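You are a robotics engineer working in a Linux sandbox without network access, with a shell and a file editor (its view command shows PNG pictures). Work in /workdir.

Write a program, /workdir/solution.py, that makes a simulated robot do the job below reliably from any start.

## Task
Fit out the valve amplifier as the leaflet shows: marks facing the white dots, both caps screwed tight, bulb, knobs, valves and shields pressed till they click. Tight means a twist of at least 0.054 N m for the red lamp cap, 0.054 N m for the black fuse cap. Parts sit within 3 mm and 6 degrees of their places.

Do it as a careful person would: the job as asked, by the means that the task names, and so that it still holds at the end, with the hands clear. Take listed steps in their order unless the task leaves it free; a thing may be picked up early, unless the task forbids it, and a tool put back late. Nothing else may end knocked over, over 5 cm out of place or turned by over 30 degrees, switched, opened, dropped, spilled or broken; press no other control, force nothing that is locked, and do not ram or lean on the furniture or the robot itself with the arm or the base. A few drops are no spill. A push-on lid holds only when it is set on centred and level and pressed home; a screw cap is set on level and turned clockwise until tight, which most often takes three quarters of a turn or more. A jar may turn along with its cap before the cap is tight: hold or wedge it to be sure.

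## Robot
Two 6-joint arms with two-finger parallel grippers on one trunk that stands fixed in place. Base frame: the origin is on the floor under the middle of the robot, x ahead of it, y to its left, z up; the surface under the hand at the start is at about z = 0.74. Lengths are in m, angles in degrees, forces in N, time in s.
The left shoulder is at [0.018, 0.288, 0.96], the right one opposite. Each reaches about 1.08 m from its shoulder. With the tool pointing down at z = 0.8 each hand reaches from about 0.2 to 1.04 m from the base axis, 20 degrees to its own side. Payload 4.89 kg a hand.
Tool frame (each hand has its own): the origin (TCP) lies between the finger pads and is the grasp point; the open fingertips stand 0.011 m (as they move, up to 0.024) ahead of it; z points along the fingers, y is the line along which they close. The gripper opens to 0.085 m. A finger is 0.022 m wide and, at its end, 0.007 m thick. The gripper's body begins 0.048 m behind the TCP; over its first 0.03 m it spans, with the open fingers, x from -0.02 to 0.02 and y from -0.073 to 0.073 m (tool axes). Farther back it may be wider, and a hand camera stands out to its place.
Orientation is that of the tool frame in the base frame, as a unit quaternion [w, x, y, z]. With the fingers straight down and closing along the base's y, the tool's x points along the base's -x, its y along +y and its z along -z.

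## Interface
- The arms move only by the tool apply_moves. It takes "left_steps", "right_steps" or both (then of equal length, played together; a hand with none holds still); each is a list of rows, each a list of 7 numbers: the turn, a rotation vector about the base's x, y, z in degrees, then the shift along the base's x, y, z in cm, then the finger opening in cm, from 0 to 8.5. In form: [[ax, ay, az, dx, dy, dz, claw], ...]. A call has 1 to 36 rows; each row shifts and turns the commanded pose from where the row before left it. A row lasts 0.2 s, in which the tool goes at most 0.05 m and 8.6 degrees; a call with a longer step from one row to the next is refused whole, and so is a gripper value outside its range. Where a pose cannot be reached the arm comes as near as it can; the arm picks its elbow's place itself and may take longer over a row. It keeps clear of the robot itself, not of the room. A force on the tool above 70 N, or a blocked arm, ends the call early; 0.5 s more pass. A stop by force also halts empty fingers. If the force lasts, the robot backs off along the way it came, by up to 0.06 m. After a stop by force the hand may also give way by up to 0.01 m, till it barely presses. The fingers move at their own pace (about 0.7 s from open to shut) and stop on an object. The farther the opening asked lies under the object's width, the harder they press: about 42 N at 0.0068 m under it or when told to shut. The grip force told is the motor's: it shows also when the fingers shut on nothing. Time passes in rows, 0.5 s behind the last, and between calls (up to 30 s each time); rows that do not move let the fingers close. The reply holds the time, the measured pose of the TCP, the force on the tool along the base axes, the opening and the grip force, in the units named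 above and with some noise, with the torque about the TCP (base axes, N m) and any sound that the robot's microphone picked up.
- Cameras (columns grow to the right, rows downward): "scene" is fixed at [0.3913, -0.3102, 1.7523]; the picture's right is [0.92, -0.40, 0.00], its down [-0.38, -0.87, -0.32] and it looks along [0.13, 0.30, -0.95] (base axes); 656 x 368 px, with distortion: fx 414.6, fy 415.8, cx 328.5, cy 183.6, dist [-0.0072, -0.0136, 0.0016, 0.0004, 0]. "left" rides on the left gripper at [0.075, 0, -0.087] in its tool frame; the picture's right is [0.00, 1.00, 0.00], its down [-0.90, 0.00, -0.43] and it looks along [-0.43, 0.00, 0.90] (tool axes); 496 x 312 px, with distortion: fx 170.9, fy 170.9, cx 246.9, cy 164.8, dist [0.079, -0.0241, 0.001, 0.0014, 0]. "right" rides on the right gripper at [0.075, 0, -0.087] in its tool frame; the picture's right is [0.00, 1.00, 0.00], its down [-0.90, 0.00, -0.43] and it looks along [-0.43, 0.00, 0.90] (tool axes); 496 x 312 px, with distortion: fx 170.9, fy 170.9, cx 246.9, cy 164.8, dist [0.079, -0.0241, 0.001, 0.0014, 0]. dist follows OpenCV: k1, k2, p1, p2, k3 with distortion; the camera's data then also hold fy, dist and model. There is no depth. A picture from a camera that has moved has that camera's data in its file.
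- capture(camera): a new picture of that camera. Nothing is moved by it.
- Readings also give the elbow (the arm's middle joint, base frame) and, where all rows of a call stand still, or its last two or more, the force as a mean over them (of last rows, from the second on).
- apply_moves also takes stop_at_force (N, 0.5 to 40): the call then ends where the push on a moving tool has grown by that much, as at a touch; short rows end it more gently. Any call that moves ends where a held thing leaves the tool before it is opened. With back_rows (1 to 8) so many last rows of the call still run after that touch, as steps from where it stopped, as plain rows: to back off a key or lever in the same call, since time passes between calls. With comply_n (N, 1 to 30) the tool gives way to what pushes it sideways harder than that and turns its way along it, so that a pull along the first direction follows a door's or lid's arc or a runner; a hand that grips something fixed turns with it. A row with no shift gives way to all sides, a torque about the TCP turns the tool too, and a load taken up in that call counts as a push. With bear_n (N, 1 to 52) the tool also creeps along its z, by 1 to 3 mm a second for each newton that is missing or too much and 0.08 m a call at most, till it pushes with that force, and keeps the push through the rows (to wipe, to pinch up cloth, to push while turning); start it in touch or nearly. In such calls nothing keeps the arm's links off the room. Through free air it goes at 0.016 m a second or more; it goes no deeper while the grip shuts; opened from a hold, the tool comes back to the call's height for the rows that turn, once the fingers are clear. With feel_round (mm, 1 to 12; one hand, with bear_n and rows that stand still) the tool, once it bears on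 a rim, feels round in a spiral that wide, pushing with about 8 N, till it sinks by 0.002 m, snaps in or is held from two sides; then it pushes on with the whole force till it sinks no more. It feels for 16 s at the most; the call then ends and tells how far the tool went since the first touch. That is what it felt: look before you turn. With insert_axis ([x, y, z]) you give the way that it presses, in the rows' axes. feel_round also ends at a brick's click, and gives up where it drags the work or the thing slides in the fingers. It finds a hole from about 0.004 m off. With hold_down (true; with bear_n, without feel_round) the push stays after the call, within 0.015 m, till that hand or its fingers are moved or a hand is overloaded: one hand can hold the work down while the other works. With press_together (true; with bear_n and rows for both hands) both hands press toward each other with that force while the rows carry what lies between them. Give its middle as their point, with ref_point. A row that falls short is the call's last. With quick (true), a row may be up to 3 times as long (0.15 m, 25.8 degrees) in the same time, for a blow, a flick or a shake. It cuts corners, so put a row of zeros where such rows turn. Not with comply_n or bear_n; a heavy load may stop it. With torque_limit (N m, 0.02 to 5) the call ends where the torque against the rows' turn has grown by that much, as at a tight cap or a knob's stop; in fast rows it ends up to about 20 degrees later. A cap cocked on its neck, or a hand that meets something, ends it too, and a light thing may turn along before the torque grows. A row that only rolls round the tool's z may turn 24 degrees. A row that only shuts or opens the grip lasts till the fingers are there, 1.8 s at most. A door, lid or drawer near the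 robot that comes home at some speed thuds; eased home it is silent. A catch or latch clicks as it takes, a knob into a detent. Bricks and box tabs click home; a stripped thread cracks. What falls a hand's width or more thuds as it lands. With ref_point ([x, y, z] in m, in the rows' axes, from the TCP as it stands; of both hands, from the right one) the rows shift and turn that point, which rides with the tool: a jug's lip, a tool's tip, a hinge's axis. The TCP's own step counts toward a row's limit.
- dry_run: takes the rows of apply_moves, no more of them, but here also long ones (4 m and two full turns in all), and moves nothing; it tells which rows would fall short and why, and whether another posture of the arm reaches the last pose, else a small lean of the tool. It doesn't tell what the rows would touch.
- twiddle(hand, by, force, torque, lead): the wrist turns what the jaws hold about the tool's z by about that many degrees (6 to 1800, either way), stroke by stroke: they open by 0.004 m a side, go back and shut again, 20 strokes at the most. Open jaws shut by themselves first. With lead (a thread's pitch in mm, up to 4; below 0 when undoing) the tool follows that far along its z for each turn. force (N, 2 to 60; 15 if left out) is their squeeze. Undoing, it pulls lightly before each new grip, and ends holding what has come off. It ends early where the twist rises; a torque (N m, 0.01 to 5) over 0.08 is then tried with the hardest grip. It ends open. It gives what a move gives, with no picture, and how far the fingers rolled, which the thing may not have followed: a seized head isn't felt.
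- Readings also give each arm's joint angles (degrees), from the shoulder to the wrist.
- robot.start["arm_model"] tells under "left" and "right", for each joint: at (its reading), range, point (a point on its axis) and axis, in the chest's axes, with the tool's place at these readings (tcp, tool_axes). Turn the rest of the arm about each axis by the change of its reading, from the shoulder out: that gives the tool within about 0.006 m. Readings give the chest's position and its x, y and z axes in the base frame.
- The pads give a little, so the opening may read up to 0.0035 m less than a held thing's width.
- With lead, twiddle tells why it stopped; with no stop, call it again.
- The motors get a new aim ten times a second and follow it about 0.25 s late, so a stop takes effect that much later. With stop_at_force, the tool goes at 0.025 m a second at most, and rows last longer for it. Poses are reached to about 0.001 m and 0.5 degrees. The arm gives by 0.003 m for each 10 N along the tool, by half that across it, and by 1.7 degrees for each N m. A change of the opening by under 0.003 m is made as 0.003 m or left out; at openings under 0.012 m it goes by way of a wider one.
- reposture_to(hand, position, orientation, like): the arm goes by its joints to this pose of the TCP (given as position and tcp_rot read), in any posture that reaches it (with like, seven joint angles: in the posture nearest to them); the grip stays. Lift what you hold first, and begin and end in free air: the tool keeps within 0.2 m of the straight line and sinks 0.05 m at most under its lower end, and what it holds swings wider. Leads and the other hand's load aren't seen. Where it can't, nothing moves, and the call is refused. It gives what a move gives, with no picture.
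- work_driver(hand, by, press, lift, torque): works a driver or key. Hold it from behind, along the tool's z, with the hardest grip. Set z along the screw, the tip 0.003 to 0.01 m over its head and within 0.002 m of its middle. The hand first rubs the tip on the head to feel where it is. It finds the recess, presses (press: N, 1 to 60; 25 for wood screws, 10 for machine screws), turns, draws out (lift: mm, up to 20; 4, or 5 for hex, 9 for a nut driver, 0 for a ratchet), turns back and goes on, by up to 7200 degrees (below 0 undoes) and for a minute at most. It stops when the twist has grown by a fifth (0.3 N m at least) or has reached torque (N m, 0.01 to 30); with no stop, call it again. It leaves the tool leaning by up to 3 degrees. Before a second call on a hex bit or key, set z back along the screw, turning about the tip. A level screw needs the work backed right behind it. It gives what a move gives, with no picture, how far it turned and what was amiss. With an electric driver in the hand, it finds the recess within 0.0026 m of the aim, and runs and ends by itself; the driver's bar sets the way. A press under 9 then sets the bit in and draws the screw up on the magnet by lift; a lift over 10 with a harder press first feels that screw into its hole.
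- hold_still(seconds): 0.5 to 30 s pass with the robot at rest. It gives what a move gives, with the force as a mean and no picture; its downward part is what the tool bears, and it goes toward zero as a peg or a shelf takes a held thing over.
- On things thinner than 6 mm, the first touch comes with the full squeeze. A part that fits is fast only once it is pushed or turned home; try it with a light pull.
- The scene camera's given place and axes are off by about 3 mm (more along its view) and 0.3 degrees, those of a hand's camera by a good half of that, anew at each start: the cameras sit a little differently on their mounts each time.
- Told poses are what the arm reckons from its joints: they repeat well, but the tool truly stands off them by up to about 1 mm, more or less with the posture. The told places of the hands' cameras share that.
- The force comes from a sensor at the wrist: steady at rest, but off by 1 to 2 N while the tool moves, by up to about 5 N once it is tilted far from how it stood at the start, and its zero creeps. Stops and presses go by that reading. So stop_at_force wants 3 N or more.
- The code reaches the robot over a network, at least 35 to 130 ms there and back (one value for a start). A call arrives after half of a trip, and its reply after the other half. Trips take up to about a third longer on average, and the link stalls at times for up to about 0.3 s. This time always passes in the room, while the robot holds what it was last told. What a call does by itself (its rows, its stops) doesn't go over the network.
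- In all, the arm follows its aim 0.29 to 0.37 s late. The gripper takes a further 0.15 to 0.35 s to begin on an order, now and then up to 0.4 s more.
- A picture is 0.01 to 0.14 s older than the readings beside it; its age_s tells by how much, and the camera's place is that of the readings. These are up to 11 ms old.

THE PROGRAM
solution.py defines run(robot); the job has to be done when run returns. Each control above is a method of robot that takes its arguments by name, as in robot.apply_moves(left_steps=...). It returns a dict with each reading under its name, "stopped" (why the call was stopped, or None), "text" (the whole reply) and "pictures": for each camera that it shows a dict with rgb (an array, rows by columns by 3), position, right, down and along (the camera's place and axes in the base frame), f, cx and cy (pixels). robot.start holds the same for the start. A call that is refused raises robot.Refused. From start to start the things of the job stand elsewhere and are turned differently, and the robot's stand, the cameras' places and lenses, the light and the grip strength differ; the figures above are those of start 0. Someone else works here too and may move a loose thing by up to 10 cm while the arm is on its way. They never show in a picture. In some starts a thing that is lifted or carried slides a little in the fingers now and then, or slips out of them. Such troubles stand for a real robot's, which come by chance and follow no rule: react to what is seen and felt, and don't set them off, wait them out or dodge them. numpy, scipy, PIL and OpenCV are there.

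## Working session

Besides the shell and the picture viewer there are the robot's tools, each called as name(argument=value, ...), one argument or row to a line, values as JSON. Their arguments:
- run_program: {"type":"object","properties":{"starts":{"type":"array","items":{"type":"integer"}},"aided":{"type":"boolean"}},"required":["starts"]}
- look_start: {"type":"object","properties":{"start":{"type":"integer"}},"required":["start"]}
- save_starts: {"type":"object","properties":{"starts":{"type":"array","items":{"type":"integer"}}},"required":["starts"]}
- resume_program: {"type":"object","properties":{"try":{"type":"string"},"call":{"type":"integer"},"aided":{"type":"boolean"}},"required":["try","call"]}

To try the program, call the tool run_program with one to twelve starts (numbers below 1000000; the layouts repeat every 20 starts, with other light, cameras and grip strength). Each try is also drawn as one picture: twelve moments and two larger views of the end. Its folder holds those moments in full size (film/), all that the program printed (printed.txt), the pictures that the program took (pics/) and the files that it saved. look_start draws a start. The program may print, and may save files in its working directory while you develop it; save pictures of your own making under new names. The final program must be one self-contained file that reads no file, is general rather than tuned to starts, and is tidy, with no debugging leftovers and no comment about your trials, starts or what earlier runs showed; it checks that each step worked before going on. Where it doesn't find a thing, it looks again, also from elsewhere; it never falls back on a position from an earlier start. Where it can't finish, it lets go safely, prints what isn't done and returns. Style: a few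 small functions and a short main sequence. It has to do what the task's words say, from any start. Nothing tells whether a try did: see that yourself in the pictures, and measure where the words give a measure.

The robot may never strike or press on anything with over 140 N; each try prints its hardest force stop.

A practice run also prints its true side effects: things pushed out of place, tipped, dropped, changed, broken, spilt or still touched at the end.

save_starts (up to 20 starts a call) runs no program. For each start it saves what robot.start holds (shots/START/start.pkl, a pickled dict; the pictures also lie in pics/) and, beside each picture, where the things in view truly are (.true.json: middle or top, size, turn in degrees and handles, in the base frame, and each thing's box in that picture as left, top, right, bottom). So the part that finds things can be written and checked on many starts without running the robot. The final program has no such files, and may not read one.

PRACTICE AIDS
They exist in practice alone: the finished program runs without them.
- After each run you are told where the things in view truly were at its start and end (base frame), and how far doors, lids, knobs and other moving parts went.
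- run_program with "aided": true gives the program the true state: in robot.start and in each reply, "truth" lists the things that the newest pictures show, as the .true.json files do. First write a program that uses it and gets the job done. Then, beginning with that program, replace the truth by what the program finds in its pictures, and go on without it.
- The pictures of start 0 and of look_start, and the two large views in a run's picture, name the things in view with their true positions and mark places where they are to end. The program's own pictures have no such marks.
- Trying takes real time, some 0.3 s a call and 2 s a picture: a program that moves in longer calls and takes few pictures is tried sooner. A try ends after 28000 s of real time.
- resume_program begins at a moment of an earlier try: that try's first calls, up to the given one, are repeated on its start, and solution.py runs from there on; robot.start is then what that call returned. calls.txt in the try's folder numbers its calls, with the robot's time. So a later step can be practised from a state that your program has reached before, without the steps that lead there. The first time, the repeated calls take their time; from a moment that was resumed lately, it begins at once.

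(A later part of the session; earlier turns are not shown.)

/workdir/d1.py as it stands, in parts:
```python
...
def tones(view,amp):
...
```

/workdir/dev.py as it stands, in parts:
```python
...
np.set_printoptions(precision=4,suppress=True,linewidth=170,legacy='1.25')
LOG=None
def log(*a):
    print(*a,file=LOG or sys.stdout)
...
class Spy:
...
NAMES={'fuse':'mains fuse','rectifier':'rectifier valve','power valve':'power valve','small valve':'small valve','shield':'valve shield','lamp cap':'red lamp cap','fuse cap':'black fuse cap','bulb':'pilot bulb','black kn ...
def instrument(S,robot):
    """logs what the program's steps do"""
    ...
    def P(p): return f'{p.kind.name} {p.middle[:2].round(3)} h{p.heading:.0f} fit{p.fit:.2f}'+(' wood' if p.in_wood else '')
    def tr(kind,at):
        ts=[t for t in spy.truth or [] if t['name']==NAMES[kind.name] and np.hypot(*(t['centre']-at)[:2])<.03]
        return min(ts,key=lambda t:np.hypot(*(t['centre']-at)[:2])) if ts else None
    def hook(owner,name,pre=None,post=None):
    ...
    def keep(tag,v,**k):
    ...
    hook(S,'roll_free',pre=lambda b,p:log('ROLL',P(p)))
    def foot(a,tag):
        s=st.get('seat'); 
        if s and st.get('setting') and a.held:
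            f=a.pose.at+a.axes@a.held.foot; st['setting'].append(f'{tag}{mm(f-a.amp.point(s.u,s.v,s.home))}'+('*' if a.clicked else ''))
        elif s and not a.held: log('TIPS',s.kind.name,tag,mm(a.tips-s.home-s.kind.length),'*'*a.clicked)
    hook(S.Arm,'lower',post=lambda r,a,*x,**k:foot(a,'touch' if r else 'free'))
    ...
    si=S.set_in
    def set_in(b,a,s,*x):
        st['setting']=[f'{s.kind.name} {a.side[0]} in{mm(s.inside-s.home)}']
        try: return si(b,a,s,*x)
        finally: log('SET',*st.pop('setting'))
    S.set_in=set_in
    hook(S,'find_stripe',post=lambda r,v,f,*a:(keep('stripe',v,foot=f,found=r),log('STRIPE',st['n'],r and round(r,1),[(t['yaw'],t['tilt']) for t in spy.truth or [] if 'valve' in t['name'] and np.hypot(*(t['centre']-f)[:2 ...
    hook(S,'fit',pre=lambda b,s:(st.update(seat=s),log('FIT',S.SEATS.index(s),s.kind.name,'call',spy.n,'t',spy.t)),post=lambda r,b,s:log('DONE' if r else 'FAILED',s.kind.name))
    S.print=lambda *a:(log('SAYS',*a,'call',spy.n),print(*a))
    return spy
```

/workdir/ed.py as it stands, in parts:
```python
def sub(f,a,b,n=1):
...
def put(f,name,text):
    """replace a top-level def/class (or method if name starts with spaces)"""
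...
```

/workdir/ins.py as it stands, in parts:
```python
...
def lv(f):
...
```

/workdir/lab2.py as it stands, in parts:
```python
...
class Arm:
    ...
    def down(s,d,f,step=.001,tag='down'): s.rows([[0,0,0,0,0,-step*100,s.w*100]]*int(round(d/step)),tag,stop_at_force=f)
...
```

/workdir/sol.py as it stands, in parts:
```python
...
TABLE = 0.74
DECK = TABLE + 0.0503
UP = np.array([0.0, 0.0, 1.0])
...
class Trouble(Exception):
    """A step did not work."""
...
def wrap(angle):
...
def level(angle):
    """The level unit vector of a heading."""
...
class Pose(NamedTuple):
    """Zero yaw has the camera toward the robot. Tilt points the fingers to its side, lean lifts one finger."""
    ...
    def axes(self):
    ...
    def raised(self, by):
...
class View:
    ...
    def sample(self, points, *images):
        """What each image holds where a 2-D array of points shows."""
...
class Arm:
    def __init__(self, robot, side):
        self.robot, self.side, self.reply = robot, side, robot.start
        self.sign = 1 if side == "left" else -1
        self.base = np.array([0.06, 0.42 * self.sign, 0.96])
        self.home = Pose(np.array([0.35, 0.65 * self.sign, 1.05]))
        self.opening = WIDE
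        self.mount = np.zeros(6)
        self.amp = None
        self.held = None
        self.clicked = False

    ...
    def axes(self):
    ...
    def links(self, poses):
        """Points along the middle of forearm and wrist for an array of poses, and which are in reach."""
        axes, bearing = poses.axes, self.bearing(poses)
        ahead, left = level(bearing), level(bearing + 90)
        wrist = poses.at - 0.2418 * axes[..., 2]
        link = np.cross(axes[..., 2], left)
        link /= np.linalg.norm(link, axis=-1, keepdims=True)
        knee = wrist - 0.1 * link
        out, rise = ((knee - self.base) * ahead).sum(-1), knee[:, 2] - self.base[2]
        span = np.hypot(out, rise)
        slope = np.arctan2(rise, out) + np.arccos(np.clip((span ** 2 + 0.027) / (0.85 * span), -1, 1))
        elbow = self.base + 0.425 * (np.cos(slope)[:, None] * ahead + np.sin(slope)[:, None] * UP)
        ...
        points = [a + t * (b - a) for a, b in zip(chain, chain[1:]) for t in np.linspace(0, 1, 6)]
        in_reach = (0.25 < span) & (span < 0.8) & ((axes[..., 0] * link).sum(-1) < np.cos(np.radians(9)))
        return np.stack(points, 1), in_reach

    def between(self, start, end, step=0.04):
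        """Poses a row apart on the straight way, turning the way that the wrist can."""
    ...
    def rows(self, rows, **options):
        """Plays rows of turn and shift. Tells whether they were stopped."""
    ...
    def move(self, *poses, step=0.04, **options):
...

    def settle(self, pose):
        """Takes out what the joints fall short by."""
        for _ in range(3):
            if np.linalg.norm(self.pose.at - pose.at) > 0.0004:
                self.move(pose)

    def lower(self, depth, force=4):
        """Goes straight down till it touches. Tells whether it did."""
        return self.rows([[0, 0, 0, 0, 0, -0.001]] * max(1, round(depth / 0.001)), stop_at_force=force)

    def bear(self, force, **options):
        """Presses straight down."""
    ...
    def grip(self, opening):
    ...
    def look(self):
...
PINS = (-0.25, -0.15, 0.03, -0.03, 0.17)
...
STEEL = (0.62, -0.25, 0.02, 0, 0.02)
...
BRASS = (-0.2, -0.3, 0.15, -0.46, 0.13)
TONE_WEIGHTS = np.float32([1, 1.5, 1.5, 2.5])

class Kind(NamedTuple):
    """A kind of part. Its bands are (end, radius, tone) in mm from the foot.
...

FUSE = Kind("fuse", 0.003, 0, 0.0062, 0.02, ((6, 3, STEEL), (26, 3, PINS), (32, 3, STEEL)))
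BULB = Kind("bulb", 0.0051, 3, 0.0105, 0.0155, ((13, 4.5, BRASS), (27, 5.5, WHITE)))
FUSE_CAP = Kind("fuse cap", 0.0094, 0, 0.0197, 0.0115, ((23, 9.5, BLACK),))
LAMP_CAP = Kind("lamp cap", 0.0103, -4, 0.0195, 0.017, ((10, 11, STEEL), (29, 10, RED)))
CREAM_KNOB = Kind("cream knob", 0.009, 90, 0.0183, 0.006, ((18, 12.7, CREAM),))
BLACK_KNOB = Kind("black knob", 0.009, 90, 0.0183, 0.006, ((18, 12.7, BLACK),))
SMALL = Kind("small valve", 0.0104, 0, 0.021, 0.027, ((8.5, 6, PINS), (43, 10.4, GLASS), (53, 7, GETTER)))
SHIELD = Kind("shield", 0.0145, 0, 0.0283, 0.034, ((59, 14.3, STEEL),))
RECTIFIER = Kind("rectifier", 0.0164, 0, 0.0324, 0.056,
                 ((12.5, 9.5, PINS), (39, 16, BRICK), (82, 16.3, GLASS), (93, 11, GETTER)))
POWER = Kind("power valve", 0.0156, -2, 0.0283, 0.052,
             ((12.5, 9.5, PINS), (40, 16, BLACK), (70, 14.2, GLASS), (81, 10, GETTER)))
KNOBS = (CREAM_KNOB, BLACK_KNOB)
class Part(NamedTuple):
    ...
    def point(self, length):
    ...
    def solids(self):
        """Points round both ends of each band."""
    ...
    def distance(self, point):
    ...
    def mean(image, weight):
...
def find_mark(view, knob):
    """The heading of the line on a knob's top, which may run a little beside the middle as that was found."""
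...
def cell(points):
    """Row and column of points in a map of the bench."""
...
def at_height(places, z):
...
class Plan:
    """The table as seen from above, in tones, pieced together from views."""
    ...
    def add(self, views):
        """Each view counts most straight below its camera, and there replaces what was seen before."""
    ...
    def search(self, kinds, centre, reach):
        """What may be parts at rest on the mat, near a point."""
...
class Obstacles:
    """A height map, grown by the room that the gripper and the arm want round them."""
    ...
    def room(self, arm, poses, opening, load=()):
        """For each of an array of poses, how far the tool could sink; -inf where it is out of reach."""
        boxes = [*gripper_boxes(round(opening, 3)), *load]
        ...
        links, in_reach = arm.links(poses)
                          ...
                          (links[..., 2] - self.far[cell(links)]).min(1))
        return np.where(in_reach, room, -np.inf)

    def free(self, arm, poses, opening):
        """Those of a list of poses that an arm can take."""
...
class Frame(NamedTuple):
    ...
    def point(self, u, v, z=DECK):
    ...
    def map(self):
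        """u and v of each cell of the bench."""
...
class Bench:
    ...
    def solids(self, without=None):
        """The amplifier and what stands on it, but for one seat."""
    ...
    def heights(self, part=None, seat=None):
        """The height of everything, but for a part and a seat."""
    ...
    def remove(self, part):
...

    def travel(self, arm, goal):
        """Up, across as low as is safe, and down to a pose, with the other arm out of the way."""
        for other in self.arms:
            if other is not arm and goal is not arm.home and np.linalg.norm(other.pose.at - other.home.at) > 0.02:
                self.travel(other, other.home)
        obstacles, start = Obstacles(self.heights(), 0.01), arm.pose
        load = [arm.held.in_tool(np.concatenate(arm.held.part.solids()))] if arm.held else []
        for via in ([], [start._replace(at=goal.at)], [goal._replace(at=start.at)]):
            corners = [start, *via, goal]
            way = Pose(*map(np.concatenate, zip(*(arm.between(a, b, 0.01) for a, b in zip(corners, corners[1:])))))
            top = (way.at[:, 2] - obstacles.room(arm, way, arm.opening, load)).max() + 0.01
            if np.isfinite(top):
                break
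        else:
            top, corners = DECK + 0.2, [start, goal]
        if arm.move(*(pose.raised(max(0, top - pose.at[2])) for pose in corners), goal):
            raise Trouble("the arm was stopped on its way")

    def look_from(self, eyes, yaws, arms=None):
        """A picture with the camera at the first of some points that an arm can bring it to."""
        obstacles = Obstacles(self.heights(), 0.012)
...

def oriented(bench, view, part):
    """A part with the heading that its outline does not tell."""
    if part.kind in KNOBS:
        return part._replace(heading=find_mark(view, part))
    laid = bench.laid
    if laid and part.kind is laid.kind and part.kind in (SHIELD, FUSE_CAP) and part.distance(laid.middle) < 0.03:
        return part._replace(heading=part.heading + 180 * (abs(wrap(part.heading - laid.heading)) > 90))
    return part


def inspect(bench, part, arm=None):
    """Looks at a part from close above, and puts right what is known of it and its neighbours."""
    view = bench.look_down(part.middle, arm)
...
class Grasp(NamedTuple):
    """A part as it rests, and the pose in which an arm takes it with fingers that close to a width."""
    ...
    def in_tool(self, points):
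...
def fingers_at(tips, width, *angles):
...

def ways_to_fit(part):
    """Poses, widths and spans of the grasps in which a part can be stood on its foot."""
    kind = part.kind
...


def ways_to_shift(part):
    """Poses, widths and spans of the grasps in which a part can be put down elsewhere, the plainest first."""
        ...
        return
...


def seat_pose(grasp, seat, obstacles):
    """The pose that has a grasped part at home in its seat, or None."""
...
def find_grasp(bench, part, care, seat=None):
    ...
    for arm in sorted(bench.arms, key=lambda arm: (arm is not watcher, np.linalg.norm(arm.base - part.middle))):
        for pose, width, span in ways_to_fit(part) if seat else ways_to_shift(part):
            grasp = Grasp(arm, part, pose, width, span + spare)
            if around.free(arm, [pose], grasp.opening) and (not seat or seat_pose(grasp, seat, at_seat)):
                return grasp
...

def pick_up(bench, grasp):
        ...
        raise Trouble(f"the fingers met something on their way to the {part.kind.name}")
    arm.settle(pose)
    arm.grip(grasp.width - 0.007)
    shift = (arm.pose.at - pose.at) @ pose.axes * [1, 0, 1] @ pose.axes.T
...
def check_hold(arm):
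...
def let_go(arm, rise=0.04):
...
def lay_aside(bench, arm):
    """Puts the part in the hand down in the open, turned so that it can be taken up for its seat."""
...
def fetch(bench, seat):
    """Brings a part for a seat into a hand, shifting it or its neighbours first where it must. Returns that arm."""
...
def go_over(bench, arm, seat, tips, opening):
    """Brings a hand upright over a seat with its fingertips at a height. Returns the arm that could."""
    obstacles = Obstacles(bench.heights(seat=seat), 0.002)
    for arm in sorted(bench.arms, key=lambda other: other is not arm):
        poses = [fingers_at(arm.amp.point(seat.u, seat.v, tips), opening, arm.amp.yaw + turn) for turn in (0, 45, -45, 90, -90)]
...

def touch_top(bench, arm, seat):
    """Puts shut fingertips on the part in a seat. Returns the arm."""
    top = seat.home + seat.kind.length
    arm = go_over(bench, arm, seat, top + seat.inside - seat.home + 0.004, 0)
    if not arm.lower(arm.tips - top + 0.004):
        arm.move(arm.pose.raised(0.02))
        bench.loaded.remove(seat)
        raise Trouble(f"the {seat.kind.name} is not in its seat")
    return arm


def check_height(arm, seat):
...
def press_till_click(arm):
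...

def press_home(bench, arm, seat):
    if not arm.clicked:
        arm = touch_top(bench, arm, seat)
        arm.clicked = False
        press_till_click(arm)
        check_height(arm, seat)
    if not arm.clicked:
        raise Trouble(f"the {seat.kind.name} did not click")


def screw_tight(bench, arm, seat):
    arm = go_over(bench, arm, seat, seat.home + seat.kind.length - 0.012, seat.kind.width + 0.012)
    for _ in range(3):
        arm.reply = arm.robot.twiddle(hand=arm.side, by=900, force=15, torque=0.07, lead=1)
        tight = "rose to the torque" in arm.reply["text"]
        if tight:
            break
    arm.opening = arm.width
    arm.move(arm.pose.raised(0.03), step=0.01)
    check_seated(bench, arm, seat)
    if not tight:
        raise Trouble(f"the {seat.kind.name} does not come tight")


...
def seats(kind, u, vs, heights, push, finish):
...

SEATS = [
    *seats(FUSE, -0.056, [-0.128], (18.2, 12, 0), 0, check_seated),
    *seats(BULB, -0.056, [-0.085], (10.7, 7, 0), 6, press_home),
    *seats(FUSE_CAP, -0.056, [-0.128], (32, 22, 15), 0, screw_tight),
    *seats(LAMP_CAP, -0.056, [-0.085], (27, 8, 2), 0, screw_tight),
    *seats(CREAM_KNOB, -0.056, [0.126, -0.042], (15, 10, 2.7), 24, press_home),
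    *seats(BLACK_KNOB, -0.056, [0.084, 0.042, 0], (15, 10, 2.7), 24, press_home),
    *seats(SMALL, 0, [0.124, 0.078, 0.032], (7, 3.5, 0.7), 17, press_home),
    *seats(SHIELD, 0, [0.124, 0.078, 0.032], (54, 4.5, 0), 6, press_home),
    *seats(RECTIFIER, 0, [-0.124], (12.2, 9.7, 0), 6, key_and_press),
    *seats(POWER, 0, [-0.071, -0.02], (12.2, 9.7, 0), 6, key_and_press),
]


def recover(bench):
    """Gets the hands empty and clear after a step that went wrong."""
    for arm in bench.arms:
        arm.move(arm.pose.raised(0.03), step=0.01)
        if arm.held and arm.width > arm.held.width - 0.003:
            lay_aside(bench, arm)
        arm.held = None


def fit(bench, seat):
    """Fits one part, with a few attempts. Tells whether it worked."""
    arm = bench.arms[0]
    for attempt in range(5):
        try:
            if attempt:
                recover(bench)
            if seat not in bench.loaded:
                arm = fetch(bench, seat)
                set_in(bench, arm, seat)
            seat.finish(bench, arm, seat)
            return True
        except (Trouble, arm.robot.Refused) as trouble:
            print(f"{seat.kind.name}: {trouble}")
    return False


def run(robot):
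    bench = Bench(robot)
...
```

```bash
cd /workdir && cat > solution.py <<'E'
import sys; sys.path.insert(0,'/workdir')
import dev, sol
def run(robot):
    sol.run(dev.instrument(sol,robot))
E
python3 - <<'E'
from ed import *
put('1','    settle','''
    def settle(self, pose):
        """Takes out what the joints fall short by."""
        for _ in range(4):
            miss = pose.at - self.pose.at
            if np.linalg.norm(miss) > 0.005:
                raise Trouble("the arm does not get there")
            if np.linalg.norm(miss) > 0.0005:
                self.rows([[0, 0, 0, *(0.6 * miss)]])
''')
sub('1','np.array([0.35, 0.65 * self.sign, 1.05])','np.array([0.28, 0.82 * self.sign, 1.05])')
sub('1','''        in_reach = (0.25 < span) & (span < 0.8) & ((axes[..., 0] * link).sum(-1) < np.cos(np.radians(9)))
        return np.stack(points, 1), in_reach
''','''        wound_up = (axes[..., 0] * link).sum(-1) > np.cos(np.radians(9))
        return np.stack(points, 1), (0.25 < span) & (span < 0.79) & (self.sign * wrist[:, 1] > -0.28) & ~wound_up
''')
sub('2','FUSE = Kind("fuse", 0.003, 0, 0.0062, 0.02, ((6, 3, STEEL), (26, 3, PINS), (32, 3, STEEL)))','FUSE = Kind("fuse", 0.003, 0, 0.0062, 0.02, ((32, 3, SLIM),))')
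sub('2','TONE_WEIGHTS =','SLIM = (0.1, 0, 0.02, -0.06, 0.25)\nTONE_WEIGHTS =')
sub('2','0.0105, 0.0155,','0.0105, 0.0105,')
s=open('src/2_parts.py').read()
open('src/2_parts.py','w').write(s+'''

def like_getter(view, valve, end):
    """How much an end of a small valve looks like its smooth purple head rather than its row of pins."""
    points = valve.middle + end * np.linspace(0.018, 0.026, 17)[:, None] * valve.axis
    tone, = view.sample(points + np.linspace(-0.008, 0.008, 33)[:, None, None] * level(valve.heading + 90), np.log(view.rgb + 12))
    light = tone.mean((1, 2))
    return (tone[6:-6] @ [1, -2, 1]).mean() - 0.15 * np.abs(light[4:-4] - (light[:-8] + light[8:]) / 2).mean()
''')
put('4','oriented','''
def oriented(bench, view, part):
    """A part with the heading that its outline does not tell."""
    laid, backward = bench.laid, False
    if part.kind in KNOBS:
        return part._replace(heading=find_mark(view, part))
    if part.kind is SMALL and part.pitch == 0:
        backward = like_getter(view, part, -1) > like_getter(view, part, 1)
    if laid and part.kind is laid.kind and part.kind in (SHIELD, FUSE_CAP) and part.distance(laid.middle) < 0.05:
        backward = abs(wrap(part.heading - laid.heading)) > 90
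    return part._replace(heading=wrap(part.heading + 180 * backward))
''')
put('3','    travel','''
    def travel(self, arm, goal):
        """Up, across as low as is safe, and down to a pose, with the other arm out of the way."""
        for other in self.arms:
            if other is not arm and goal is not arm.home and np.linalg.norm(other.pose.at - other.home.at) > 0.02:
                self.travel(other, other.home)
        obstacles, start = Obstacles(self.heights(), 0.01), arm.pose
        load = [arm.held.in_tool(np.concatenate(arm.held.part.solids()))] if arm.held else []
        hub = np.array([0.48, 0.15 * arm.sign, DECK + 0.1])
        for via in ([], [start._replace(at=goal.at)], [goal._replace(at=start.at)],
                    [start._replace(at=hub), goal._replace(at=hub)],
                    [Pose(start.at, start.yaw), Pose(hub, start.yaw), Pose(hub, goal.yaw), Pose(goal.at, goal.yaw)]):
            corners = [start, *via, goal]
            way = Pose(*map(np.concatenate, zip(*(arm.between(a, b, 0.01) for a, b in zip(corners, corners[1:])))))
            top = np.nanmax(way.at[:, 2] - obstacles.room(arm, way, arm.opening, load)) + 0.01
            if arm.links(way)[1][3:].all() and top < DECK + 0.3:
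                break
        if arm.move(*(pose.raised(max(0, min(top, DECK + 0.3) - pose.at[2])) for pose in corners), goal):
            raise Trouble("the arm was stopped on its way")
''')
sub('3','how far the tool could sink; -inf where it is out of reach.','how far the tool could sink; NaN where it is out of reach.')
sub('3','np.where(in_reach, room, -np.inf)','np.where(in_reach, room, np.nan)')
put('5','across','''
def across(part, length, spare, *angles):
    """Fingers on both sides of a lying part with their lowest corner just over the mat, in a list; an empty one if
    they would not reach well below its middle."""
    kind, aim = part.kind, Pose(part.point(length), *angles)
    down, (along, aside) = aim._replace(tilt=0).axes[:, 2], np.abs(aim.axes[2, :2])
    depth = aim.at[2] - TABLE - 0.0006 - aside * (kind.radius + spare / 2 + 0.008)
    pose = fingers_at(aim.at + (0.011 * along - depth) / down[2] * down, kind.width, *angles)
    return [(pose, kind.width, 2 * kind.radius + spare)] * bool(depth > 0.0023)
''')
put('5','ways_to_fit','''
def ways_to_fit(part, spare):
    """Poses, widths and openings of the grasps in which a part can be stood on its foot."""
    kind = part.kind
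    if part.pitch == 90:
        tips = part.point(kind.hold if kind in KNOBS or kind is FUSE else kind.length - 0.024)
        for tilt, yaw in product((0, 8, 15, -15, 24), sorted(wrap(part.heading + 22.5 + np.arange(0, 360, 45)), key=abs)):
            yield fingers_at(tips + abs(tilt) / 10000 * UP, kind.width, yaw, tilt), kind.width, kind.width + 0.001 + spare
        return
    for shift, tilt in product([0, -0.004, 0.004] if kind.length > 0.05 else [0], (45, 52, 38)):
        yield from across(part, kind.hold + shift, spare, part.heading, tilt)
''')
put('5','ways_to_shift','''
def ways_to_shift(part, spare):
    """Poses, widths and openings of the grasps in which a part can be put down elsewhere, the plainest first."""
    kind = part.kind
    if part.pitch == 90:
        yield from [] if part.in_wood else ways_to_fit(part, spare)
        return
    shifts = [0, 0.12, -0.12, 0.24, -0.24] if kind.length > 0.05 else [0]
    ways = product((0, 7, 14, -14, 25, -25), (0, 4, -4, 9, -9, 15, -15, 22, -22), shifts, (0, 180))
    for tilt, lean, shift, turn in sorted(ways, key=lambda way: np.abs(way) @ [1, 2, 50, 0]):
        yield from across(part, kind.length * (0.5 + shift), spare, part.heading + turn, tilt, lean)
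    for tilt, aside, turn in product((0, 7, 14), (0, 0.005, -0.005), (90, -90)) if kind.length < 0.06 else ():
        tips = at_height(part.middle[:2], TABLE + 0.001 + tilt / 5000) + aside * level(part.heading + 90)
        yield fingers_at(tips, kind.length, part.heading + turn, tilt), kind.length, kind.length + spare
''')
sub('5','''        for pose, width, span in ways_to_fit(part) if seat else ways_to_shift(part):
            grasp = Grasp(arm, part, pose, width, span + spare)
            if around.free(arm, [pose], grasp.opening) and''','''        for way in (ways_to_fit if seat else ways_to_shift)(part, spare):
            grasp = Grasp(arm, part, *way)
            if around.free(arm, [grasp.pose], grasp.opening) and''')
sub('5','''    arm.settle(pose)
    arm.grip(grasp.width - 0.007)''','''    arm.move(pose)
    arm.settle(pose)
    arm.grip(grasp.width - 0.007)''')
put('6','set_in','''
def foot_height(arm):
    return (arm.pose.at + arm.axes @ arm.held.foot)[2]


def feel_length(arm, seat, above):
    """Touches a socket's rim with the valve in the hand, to learn how far that reaches out of the fingers."""
    arm.move(above._replace(at=above.at + 0.004 * above.axes[:, 1]))
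    touched = arm.lower(0.012)
    error, part = foot_height(arm) - seat.clear, arm.held.part
    arm.move(arm.pose.raised(0.004))
    if not touched or abs(error) > 0.005:
        raise Trouble(f"the {seat.kind.name} has slid in the fingers")
    arm.held = arm.held._replace(part=part._replace(middle=part.middle - error * part.axis))
    return above.raised(error)


def set_in(bench, arm, seat):
    """Lowers the part in the hand into its seat, feeling round for the hole if need be."""
    home, part = seat_pose(arm.held, seat, Obstacles(bench.heights(seat=seat), 0)), arm.held.part
    if not home:
        raise Trouble(f"the {seat.kind.name} cannot reach its seat")
    above = home.raised(seat.clear - seat.home + 0.005)
    bench.travel(arm, above.raised(0.012))
    check_hold(arm)
    if seat.kind in (SMALL, POWER, RECTIFIER):
        above = feel_length(arm, seat, above)
    arm.move(above)
    arm.settle(above)
    arm.clicked = False
    arm.lower(foot_height(arm) - seat.home + 0.002)
    if seat.kind in (SHIELD, FUSE_CAP) and foot_height(arm) > seat.clear - 0.007:
        arm.held = arm.held._replace(part=part._replace(heading=part.heading + 180))
        raise Trouble(f"the {seat.kind.name} is the wrong way round")
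    for options in ({}, {"feel_round": 3}, {"feel_round": 5}):
        if foot_height(arm) > seat.inside and not arm.clicked:
            arm.bear(seat.push, **options)
    check_hold(arm)
    if foot_height(arm) > seat.inside and not arm.clicked:
        raise Trouble(f"the {seat.kind.name} does not go in")
    bench.loaded.append(seat)
''')
put('6','touch_top','''
def touch_top(bench, arm, seat):
    """Puts shut fingertips on the part in a seat. Returns the arm."""
    top = seat.home + seat.kind.length
    arm = go_over(bench, arm, seat, top + seat.inside - seat.home + 0.005, 0)
    if not arm.lower(arm.tips - top + 0.006):
        bench.loaded.remove(seat)
        raise Trouble(f"the {seat.kind.name} is not in its seat")
    return arm
''')
sub('6','''    obstacles = Obstacles(bench.heights(seat=seat), 0.002)
    for arm in sorted''','''    if arm.held:
        let_go(arm)
    obstacles = Obstacles(bench.heights(seat=seat), 0.002)
    for arm in sorted''')
put('6','press_home','''
def press_home(bench, arm, seat):
    if not arm.clicked:
        arm = touch_top(bench, arm, seat)
        arm.clicked = False
        press_till_click(arm)
        check_height(arm, seat)
    if not arm.clicked:
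        raise Trouble(f"the {seat.kind.name} did not click")


def turn_and_press(bench, arm, seat):
    """Turns the knob in the hand on its shaft till its mark faces the dot, and presses it home."""
    for _ in range(3 if arm.held else 0):
        knob = arm.held.part._replace(middle=arm.pose.at + arm.axes @ arm.held.foot + seat.kind.length / 2 * UP)
        turn = wrap(arm.amp.yaw - find_mark(arm.look(), knob))
        if abs(turn) < 1.5:
            break
        arm.rows([[0, 0, turn / 4, 0, 0, 0]] * 4, ref_point=[float(x) for x in knob.middle - arm.pose.at])
    if arm.held:
        press_till_click(arm)
    press_home(bench, arm, seat)
''')
put('6','recover','''
def recover(bench):
    """Gets the hands empty and clear after a step that went wrong."""
    for arm in bench.arms:
        if arm.held and arm.width > arm.held.width - 0.003:
            arm.move(arm.pose.raised(0.03), step=0.01)
            lay_aside(bench, arm)
        arm.held = None
''')
put('6','fit','''
def fit(bench, seat):
    """Fits one part, with a few attempts. Tells whether it worked."""
    arm = bench.arms[0]
    for _ in range(5):
        try:
            recover(bench)
            if seat not in bench.loaded:
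                arm = fetch(bench, seat)
                set_in(bench, arm, seat)
            seat.finish(bench, arm, seat)
            if arm.held:
                let_go(arm)
            return True
        except (Trouble, arm.robot.Refused) as trouble:
            print(f"{seat.kind.name}: {trouble}")
    return False
''')
s=open('src/6_job.py').read()
a=s.index('SEATS = ['); b=s.index(']\n\n\ndef recover')
s=s[:a]+'''SEATS = [
    *seats(FUSE, -0.056, [-0.128], (18.2, 12, 0), 5, check_seated),
    *seats(BULB, -0.056, [-0.085], (10.7, 7, 0), 6, press_home),
    *seats(FUSE_CAP, -0.056, [-0.128], (32, 20, 13), 5, screw_tight),
    *seats(LAMP_CAP, -0.056, [-0.085], (27, 9.7, 4.5), 5, screw_tight),
    *seats(CREAM_KNOB, -0.056, [0.126, -0.042], (15, 9, 2.7), 10, turn_and_press),
    *seats(BLACK_KNOB, -0.056, [0.084, 0.042, 0], (15, 9, 2.7), 10, turn_and_press),
    *seats(SMALL, 0, [0.124, 0.078, 0.032], (7, 5, 0.7), 17, press_home),
    *seats(SHIELD, 0, [0.124, 0.078, 0.032], (54, 4.5, 0), 6, press_home),
    *seats(RECTIFIER, 0, [-0.124], (12.2, 9.4, 0), 9, key_and_press),
    *seats(POWER, 0, [-0.071, -0.02], (12.2, 9.4, 0), 9, key_and_press),
'''+s[b:]
open('src/6_job.py','w').write(s)
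# dev logging
sub('dev.py',"+('*' if a.clicked else ''))\n","+('*' if a.clicked else '')+true(s,a))\n")
sub('dev.py',"    def foot(a,tag):","""    def true(s,a):
        amp=st['b'].amp; o=np.array([round((amp.x+.004)/.05)*.05-.004+s.u,round((amp.y-.01)/.05)*.05+.01+s.v,0]); t=tr(s.kind,o)
        return f'T({(t["centre"][0]-o[0])*1e3:.0f},{(t["centre"][1]-o[1])*1e3:.0f},{(t["centre"][2]-s.kind.length/2-s.home)*1e3:.0f},{t["tilt"]})' if t else ''
    def mark(r,v,k):
        if k.middle[2]>.78:
            t=tr(k.kind,k.middle); keep('mark',v,knob=(k.kind.name,*k[1:])); log('MARK',st['n'],round(r,1),t and t['yaw']+90)
    hook(S,'find_mark',post=mark)
    def foot(a,tag):""")
sub('dev.py',"""        ts=[t for t in spy.truth or [] if t['name']==NAMES[kind.name] and np.hypot(*(t['centre']-at)[:2])<.03]""","""        ts=[t for t in spy.truth or [] if t['name']==NAMES[kind.name] and np.hypot(*(t['centre']-at)[:2])<.02]""")
sub('dev.py',"    S.print=lambda *a:(log('SAYS',*a,'call',spy.n),print(*a))","""    def say(*a):
        log('SAYS',*a,'call',spy.n)
        if 'way round' not in a[0]: print(*a)
    S.print=say
    ft=S.fit
    def fit(b,s):
        if st.get('bad',0)>=STOP: return False
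        r=ft(b,s); st['bad']=st.get('bad',0)+(not r); return r
    S.fit=fit""")
sub('dev.py',"LOG=None\n","LOG=None; STOP=2\n")
E
./mk.sh; python3 -m pyflakes sol.py; python3 - <<'E'
from ins import *
d=lv('runs/013_start11/insp_230.pkl'); v=d['v']; print(d['parts'][0][1:]); P=Plan(); P.add([v])
c=np.array([.506,-.191,.743]); print(P.tones[cell(c)])
print([(p.middle,p.heading,p.fit) for p in P.search([FUSE],c,.07)])
E
```

```text
(array([ 0.51581208, -0.2004819 ,  0.7504    ]), np.int64(309), 0, np.float32(0.5703485))
[-0.08468511  0.03557296 -0.06679468  0.26593828]
[(array([ 0.50550001, -0.19245766,  0.743     ]), np.int64(97), np.float32(0.7877176)), (array([ 0.5055, -0.1935,  0.743 ]), np.int64(97), np.float32(0.78127784)), (array([ 0.50550001, -0.19245766,  0.743     ]), np.int64(97), np.float32(0.7877176)), (array([ 0.50494398, -0.1885    ,  0.743     ]), np.int64(99), np.float32(0.7148004))]
python3.13: No module named pyflakes
```

```bash
cd /workdir && time python3 e1.py | head -20; python3 e3.py | sed 's/[a-z]* *[a-z]*:relay14 //g'
```

```text
0 27s n=17 weakest small valve 0.79
1 25s n=17 weakest black knob 0.75
2 26s n=17 weakest small valve 0.68
3 26s n=16 MISSED small valve weakest black knob 0.75
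4 25s n=17 weakest power valve 0.76
5 30s n=17 weakest power valve 0.62
6 24s n=17 weakest power valve 0.66
7 26s n=17 MISSED shield weakest cream knob 0.72
8 25s n=17 weakest cream knob 0.71
9 27s n=17 weakest power valve 0.70
10 28s n=17 weakest small valve 0.73
11 27s n=17 weakest power valve 0.72
12 27s n=17 weakest black knob 0.73
13 26s n=17 weakest power valve 0.70
14 26s n=17 MISSED small valve weakest small valve 0.70
15 26s n=17 weakest black knob 0.75
16 27s n=17 weakest cream knob 0.76
17 27s n=17 weakest power valve 0.65
18 27s n=17 weakest small valve 0.76
19 26s n=17 weakest black knob 0.66
0:power valve:relay14L22 2s
1: bulb:relay8L-4 small valve:relay-ends14 shield:relay14L93s
2: small valve:relay-ends8 small valve:relay5L9shield:ROLL 6s
3: bulb:relay-ends14 rectifier:relay14L9 2s
4: lamp cap:relay14L-4rectifier:relay14L22 power valve:relay14L22 power valve:relay14L22 2s
5:lamp cap:relay14L9 small valve:relay-ends14 small valve:relay-ends14rectifier:relay14L22 3s
6:lamp cap:relay-ends8 cream knob:relay2 power valve:relay14L22 2s
7:fuse cap:relay14L15 small valve:relay14L-4 2s
8: bulb:relay-ends5 2s
9:fuse cap:relay14L4 lamp cap:relay14L-15 shield:relay14L-9 power valve:relay14L22 2s
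10:small valve:relay-ends14 small valve:relay-ends14 shield:relay14L22 power valve:relay14L22 2s
11: lamp cap:relay14L-9 shield:relay8L9 power valve:relay14L-22 4s
12: fuse cap:relay14L9 lamp cap:relay-ends14 small valve:relay14L15 rectifier:relay14L4 2s
13: power valve:relay14L22 1s
14: shield:relay-ends142s
15: small valve:relay8L-15 small valve:relay-ends83s
16:shield:relay14L-9 rectifier:relay8L22 2s
17: bulb:relay-ends14 small valve:relay-ends14 small valve:relay14L15 power valve:relay14L22 2s
18: small valve:relay-other8L22 small valve:relay-ends143s
19: 1s
real	4m45.921s
user	7m53.057s
sys	0m5.200s
```

```bash
cd /workdir && ls && wc -l src/*.py dev.py && cat mk.sh && cat solution.py && cat src/1_base.py
```

```text
__pycache__
ba0.py
c1.py
cams0.pkl
d1.py
d2.py
d3.py
d4.py
d5.py
d6.py
data
dev.py
e1.py
e2.py
e3.py
e4.py
e5.py
ed.py
geo.py
he0_left.npy
ins.py
lab.py
lab2.py
lg.sh
mk.sh
mont.py
off.py
old_bench.py
old_parts.py
pics
runs
shots
sol.py
solution.py
src
start0
sv.py
t1.py
t2.py
t3.py
t4.py
t5.py
t6.py
t7.py
t8.py
up.py
v
w1.py
w2.py
w3.py
  244 src/1_base.py
  160 src/2_parts.py
  284 src/3_bench.py
  167 src/4_find.py
  203 src/5_hands.py
  240 src/6_job.py
   92 dev.py
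 1390 total
#!/bin/bash
cat /workdir/src/[0-9]*.py > /workdir/sol.py
import sys; sys.path.insert(0,'/workdir')
import dev, sol
def run(robot):
    sol.run(dev.instrument(sol,robot))
"""Fits out the valve amplifier as its leaflet shows.

Lengths are in metres and angles in degrees. Places on the amplifier are given as (u, v): u runs
from its row of sockets to the back, v to the left. A part's own lengths run from its foot, the
end that goes into or onto the amplifier, to its head.
"""
from functools import lru_cache
from itertools import product
from typing import Callable, NamedTuple

import cv2
import numpy as np
from scipy.ndimage import grey_dilation
from scipy.optimize import LinearConstraint, least_squares, milp
from scipy.spatial.transform import Rotation

TABLE = 0.74
DECK = TABLE + 0.0503
UP = np.array([0.0, 0.0, 1.0])
WIDE = 0.085
DOTS = [(-0.0373, 0.126 - 0.042 * i) for i in range(5)] + [(-0.0234, v) for v in (-0.02, -0.071, -0.124)]


class Trouble(Exception):
    """A step did not work."""


# ---------------------------------------------------------------- geometry

def wrap(angle):
    return (angle + 180) % 360 - 180


def level(angle):
    """The level unit vector of a heading."""
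    angle = np.radians(angle)
    return np.stack([np.cos(angle), np.sin(angle), np.zeros_like(angle)], -1)


def heading(vector):
    return np.degrees(np.arctan2(vector[..., 1], vector[..., 0]))


def grid(*axes):
    return np.stack(np.meshgrid(*axes, indexing="ij"), -1)


def disc(radius):
    return cv2.getStructuringElement(cv2.MORPH_ELLIPSE, (2 * round(radius) + 1,) * 2)


def peak(image):
    return np.unravel_index(image.argmax(), image.shape)


class Pose(NamedTuple):
    """Zero yaw has the camera toward the robot. Tilt points the fingers to its side, lean lifts one finger."""
    at: np.ndarray
    yaw: float = 0.0
    tilt: float = 0.0
    lean: float = 0.0

    @property
    def axes(self):
        angles = np.stack([self.yaw, self.lean, self.tilt], -1)
        return Rotation.from_euler("ZXY", angles, degrees=True).as_matrix() * [-1, 1, -1]

    def carrying(self, point):
        """The pose that has a point of the tool where this one has its grasp point."""
        return self._replace(at=self.at - self.axes @ point)

    def raised(self, by):
        return self._replace(at=self.at + by * UP)


def fingertip(opening):
    """How far the fingertips stand ahead of the grasp point."""
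    return np.sqrt(0.0575 ** 2 - (opening / 2 - 0.0057) ** 2) - 0.033


@lru_cache(maxsize=64)
def gripper_boxes(opening):
    """The gripper as boxes of surface points in the tool frame, the fingers' four first."""
    y, z = opening / 2, fingertip(opening)
    pairs = [(0.011, y, y + 0.008, z - 0.014, z), (0.011, y, y + 0.012, z - 0.04, z - 0.014),
             (0.014, y, y + 0.031, z - 0.06, z - 0.04), (0.02, y, max(y + 0.031, 0.06), -0.07, z - 0.06)]
    boxes = [(-x, x, side * a, side * b, c, d) for x, a, b, c, d in pairs for side in (1, -1)]
    boxes += [(-0.02, 0.02, -0.073, 0.073, -0.1, -0.055), (-0.038, 0.038, -0.04, 0.04, -0.15, -0.085),
              (-0.055, -0.03, -0.03, 0.03, -0.126, -0.084), (0.03, 0.098, -0.025, 0.025, -0.13, -0.085)]
    result = []
    for i, box in enumerate(boxes):
        spans = zip(box[::2], box[1::2])
        points = grid(*[np.linspace(a, b, 2 + int(abs(b - a) / (0.005 if i < 6 else 0.01))) for a, b in spans])
        skin = np.ones(points.shape[:3], bool)
        skin[1:-1, 1:-1, 1:-1] = False
        result.append(points[skin])
    return result


# ---------------------------------------------------------------- pictures

class View:
    """A hand camera's picture. The mount is the correction of the camera's told place and axes."""

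    def __init__(self, picture, pose, opening, mount, arm):
        self.picture, self.pose, self.opening, self.arm = picture, pose, opening, arm
        self.rgb = np.asarray(picture["rgb"], np.float32)[..., :3]
        self.free = np.ones(self.rgb.shape[:2], np.float32)
        self.remount(mount)
        self.hide(pose.at + box @ pose.axes.T for box in gripper_boxes(round(opening, 3))[:9])

    def hide(self, solids):
        for points in solids:
            outline = cv2.convexHull(self.project(points).astype(np.int32))
            cv2.fillConvexPoly(self.free, outline, 0)
            cv2.polylines(self.free, [outline], True, 0, 2)

    def remount(self, mount):
        told = Rotation.from_matrix(np.array([self.picture[k] for k in ("right", "down", "along")]).T)
        self.at = self.picture["position"] + told.apply(mount[:3])
        self.axes = (told * Rotation.from_rotvec(mount[3:])).as_matrix()

    def project(self, points):
        lens = self.picture
        local = (points - self.at) @ self.axes
        x, y = np.moveaxis(local[..., :2] / np.maximum(local[..., 2:], 1e-3), -1, 0).clip(-3, 3)
        k1, k2, p1, p2 = lens["dist"][:4]
        r2 = np.minimum(x * x + y * y, 3.2)
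        radial = 1 + k1 * r2 + k2 * r2 * r2
        return np.stack([lens["f"] * (x * radial + 2 * p1 * x * y + p2 * (r2 + 2 * x * x)) + lens["cx"],
                         lens["fy"] * (y * radial + 2 * p2 * x * y + p1 * (r2 + 2 * y * y)) + lens["cy"]], -1)

    def sample(self, points, *images):
        """What each image holds where a 2-D array of points shows."""
        pixels = self.project(points).astype(np.float32)
        return [cv2.remap(image, pixels, None, cv2.INTER_LINEAR) for image in images]


# ---------------------------------------------------------------- arms

class Arm:
    def __init__(self, robot, side):
        self.robot, self.side, self.reply = robot, side, robot.start
        self.sign = 1 if side == "left" else -1
        self.base = np.array([0.06, 0.42 * self.sign, 0.96])
        self.home = Pose(np.array([0.28, 0.82 * self.sign, 1.05]))
        self.opening = WIDE
        self.mount = np.zeros(6)
        self.amp = None
        self.held = None
        self.clicked = False

    @property
    def axes(self):
        return Rotation.from_quat(np.roll(self.reply[self.side + "_tcp_rot"], -1)).as_matrix()

    @property
    def pose(self):
        yaw, lean, tilt = Rotation.from_matrix(self.axes * [-1, 1, -1]).as_euler("ZXY", degrees=True)
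        return Pose(np.array(self.reply[self.side + "_position"]), yaw, tilt, lean)

    @property
    def width(self):
        return self.reply[self.side + "_gripper_width"]

    @property
    def tips(self):
        """The height of the fingertips' lowest corner."""
        return self.pose.at[2] + fingertip(self.width) * self.axes[2, 2] - 0.011 * abs(self.axes[2, 0])

    def bearing(self, pose):
        """The heading of the plane in which the arm's links move."""
        wrist = pose.at - 0.2418 * pose.axes[..., 2] - self.base
        offset = np.arcsin(np.minimum(0.134 / np.hypot(wrist[..., 0], wrist[..., 1]), 1))
        return heading(wrist) + self.sign * np.degrees(offset)

    def links(self, poses):
        """Points along the middle of forearm and wrist for an array of poses, and which are in reach."""
        axes, bearing = poses.axes, self.bearing(poses)
        ahead, left = level(bearing), level(bearing + 90)
        wrist = poses.at - 0.2418 * axes[..., 2]
        link = np.cross(axes[..., 2], left)
        link /= np.linalg.norm(link, axis=-1, keepdims=True)
        knee = wrist - 0.1 * link
        out, rise = ((knee - self.base) * ahead).sum(-1), knee[:, 2] - self.base[2]
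        span = np.hypot(out, rise)
        slope = np.arctan2(rise, out) + np.arccos(np.clip((span ** 2 + 0.027) / (0.85 * span), -1, 1))
        elbow = self.base + 0.425 * (np.cos(slope)[:, None] * ahead + np.sin(slope)[:, None] * UP)
        chain = [elbow, knee + 0.127 * self.sign * left, knee, wrist, wrist + 0.07 * axes[..., 2]]
        points = [a + t * (b - a) for a, b in zip(chain, chain[1:]) for t in np.linspace(0, 1, 6)]
        wound_up = (axes[..., 0] * link).sum(-1) > np.cos(np.radians(9))
        return np.stack(points, 1), (0.25 < span) & (span < 0.79) & (self.sign * wrist[:, 1] > -0.28) & ~wound_up

    def between(self, start, end, step=0.04):
        """Poses a row apart on the straight way, turning the way that the wrist can."""
        first, last = (self.bearing(p) + wrap(p.yaw - self.bearing(p)) for p in (start, end))
        turn = np.hypot(last - first, end.tilt - start.tilt) + abs(end.lean - start.lean)
        count = 1 + int(max(turn / 7.5, np.linalg.norm(end.at - start.at) / step))
        return Pose(*(np.linspace(a, b, count + 1) for a, b in zip(start._replace(yaw=first), end._replace(yaw=last))))

    def rows(self, rows, **options):
        """Plays rows of turn and shift. Tells whether they were stopped."""
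        rows = [[*map(float, row[:3]), *(100 * float(x) for x in row[3:]), 100 * float(self.opening)] for row in rows]
        for i in range(0, len(rows), 36):
            self.reply = self.robot.apply_moves(**{self.side + "_steps": rows[i:i + 36]}, **options)
            self.clicked = self.clicked or "snap" in self.reply["text"]
            if self.reply["stopped"]:
                return True
        return False

    def move(self, *poses, step=0.04, **options):
        rows, start, axes = [], self.pose, self.axes
        for end in poses:
            way = self.between(start, end, step)
            frames = Rotation.from_matrix([axes, *way.axes[1:]])
            turns = (frames[1:] * frames[:-1].inv()).as_rotvec(degrees=True)
            rows += [*np.hstack([turns, np.diff(way.at, axis=0)]), np.zeros(6)]
            start, axes = end, end.axes
        return self.rows(rows[:-1], **options)

    def settle(self, pose):
        """Takes out what the joints fall short by."""
        for _ in range(4):
            miss = pose.at - self.pose.at
            if np.linalg.norm(miss) > 0.005:
                raise Trouble("the arm does not get there")
            if np.linalg.norm(miss) > 0.0005:
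                self.rows([[0, 0, 0, *(0.6 * miss)]])

    def lower(self, depth, force=4):
        """Goes straight down till it touches. Tells whether it did."""
        return self.rows([[0, 0, 0, 0, 0, -0.001]] * max(1, round(depth / 0.001)), stop_at_force=force)

    def bear(self, force, **options):
        """Presses straight down."""
        self.rows(np.zeros((5, 6)), bear_n=force, insert_axis=[0, 0, -1], **options)

    def grip(self, opening):
        self.opening = float(np.clip(opening, 0, WIDE))
        self.rows(np.zeros((2, 6)))

    def look(self):
        picture = self.robot.capture(camera=self.side)["pictures"][self.side]
        return View(picture, self.pose, self.width, self.mount, self)
```

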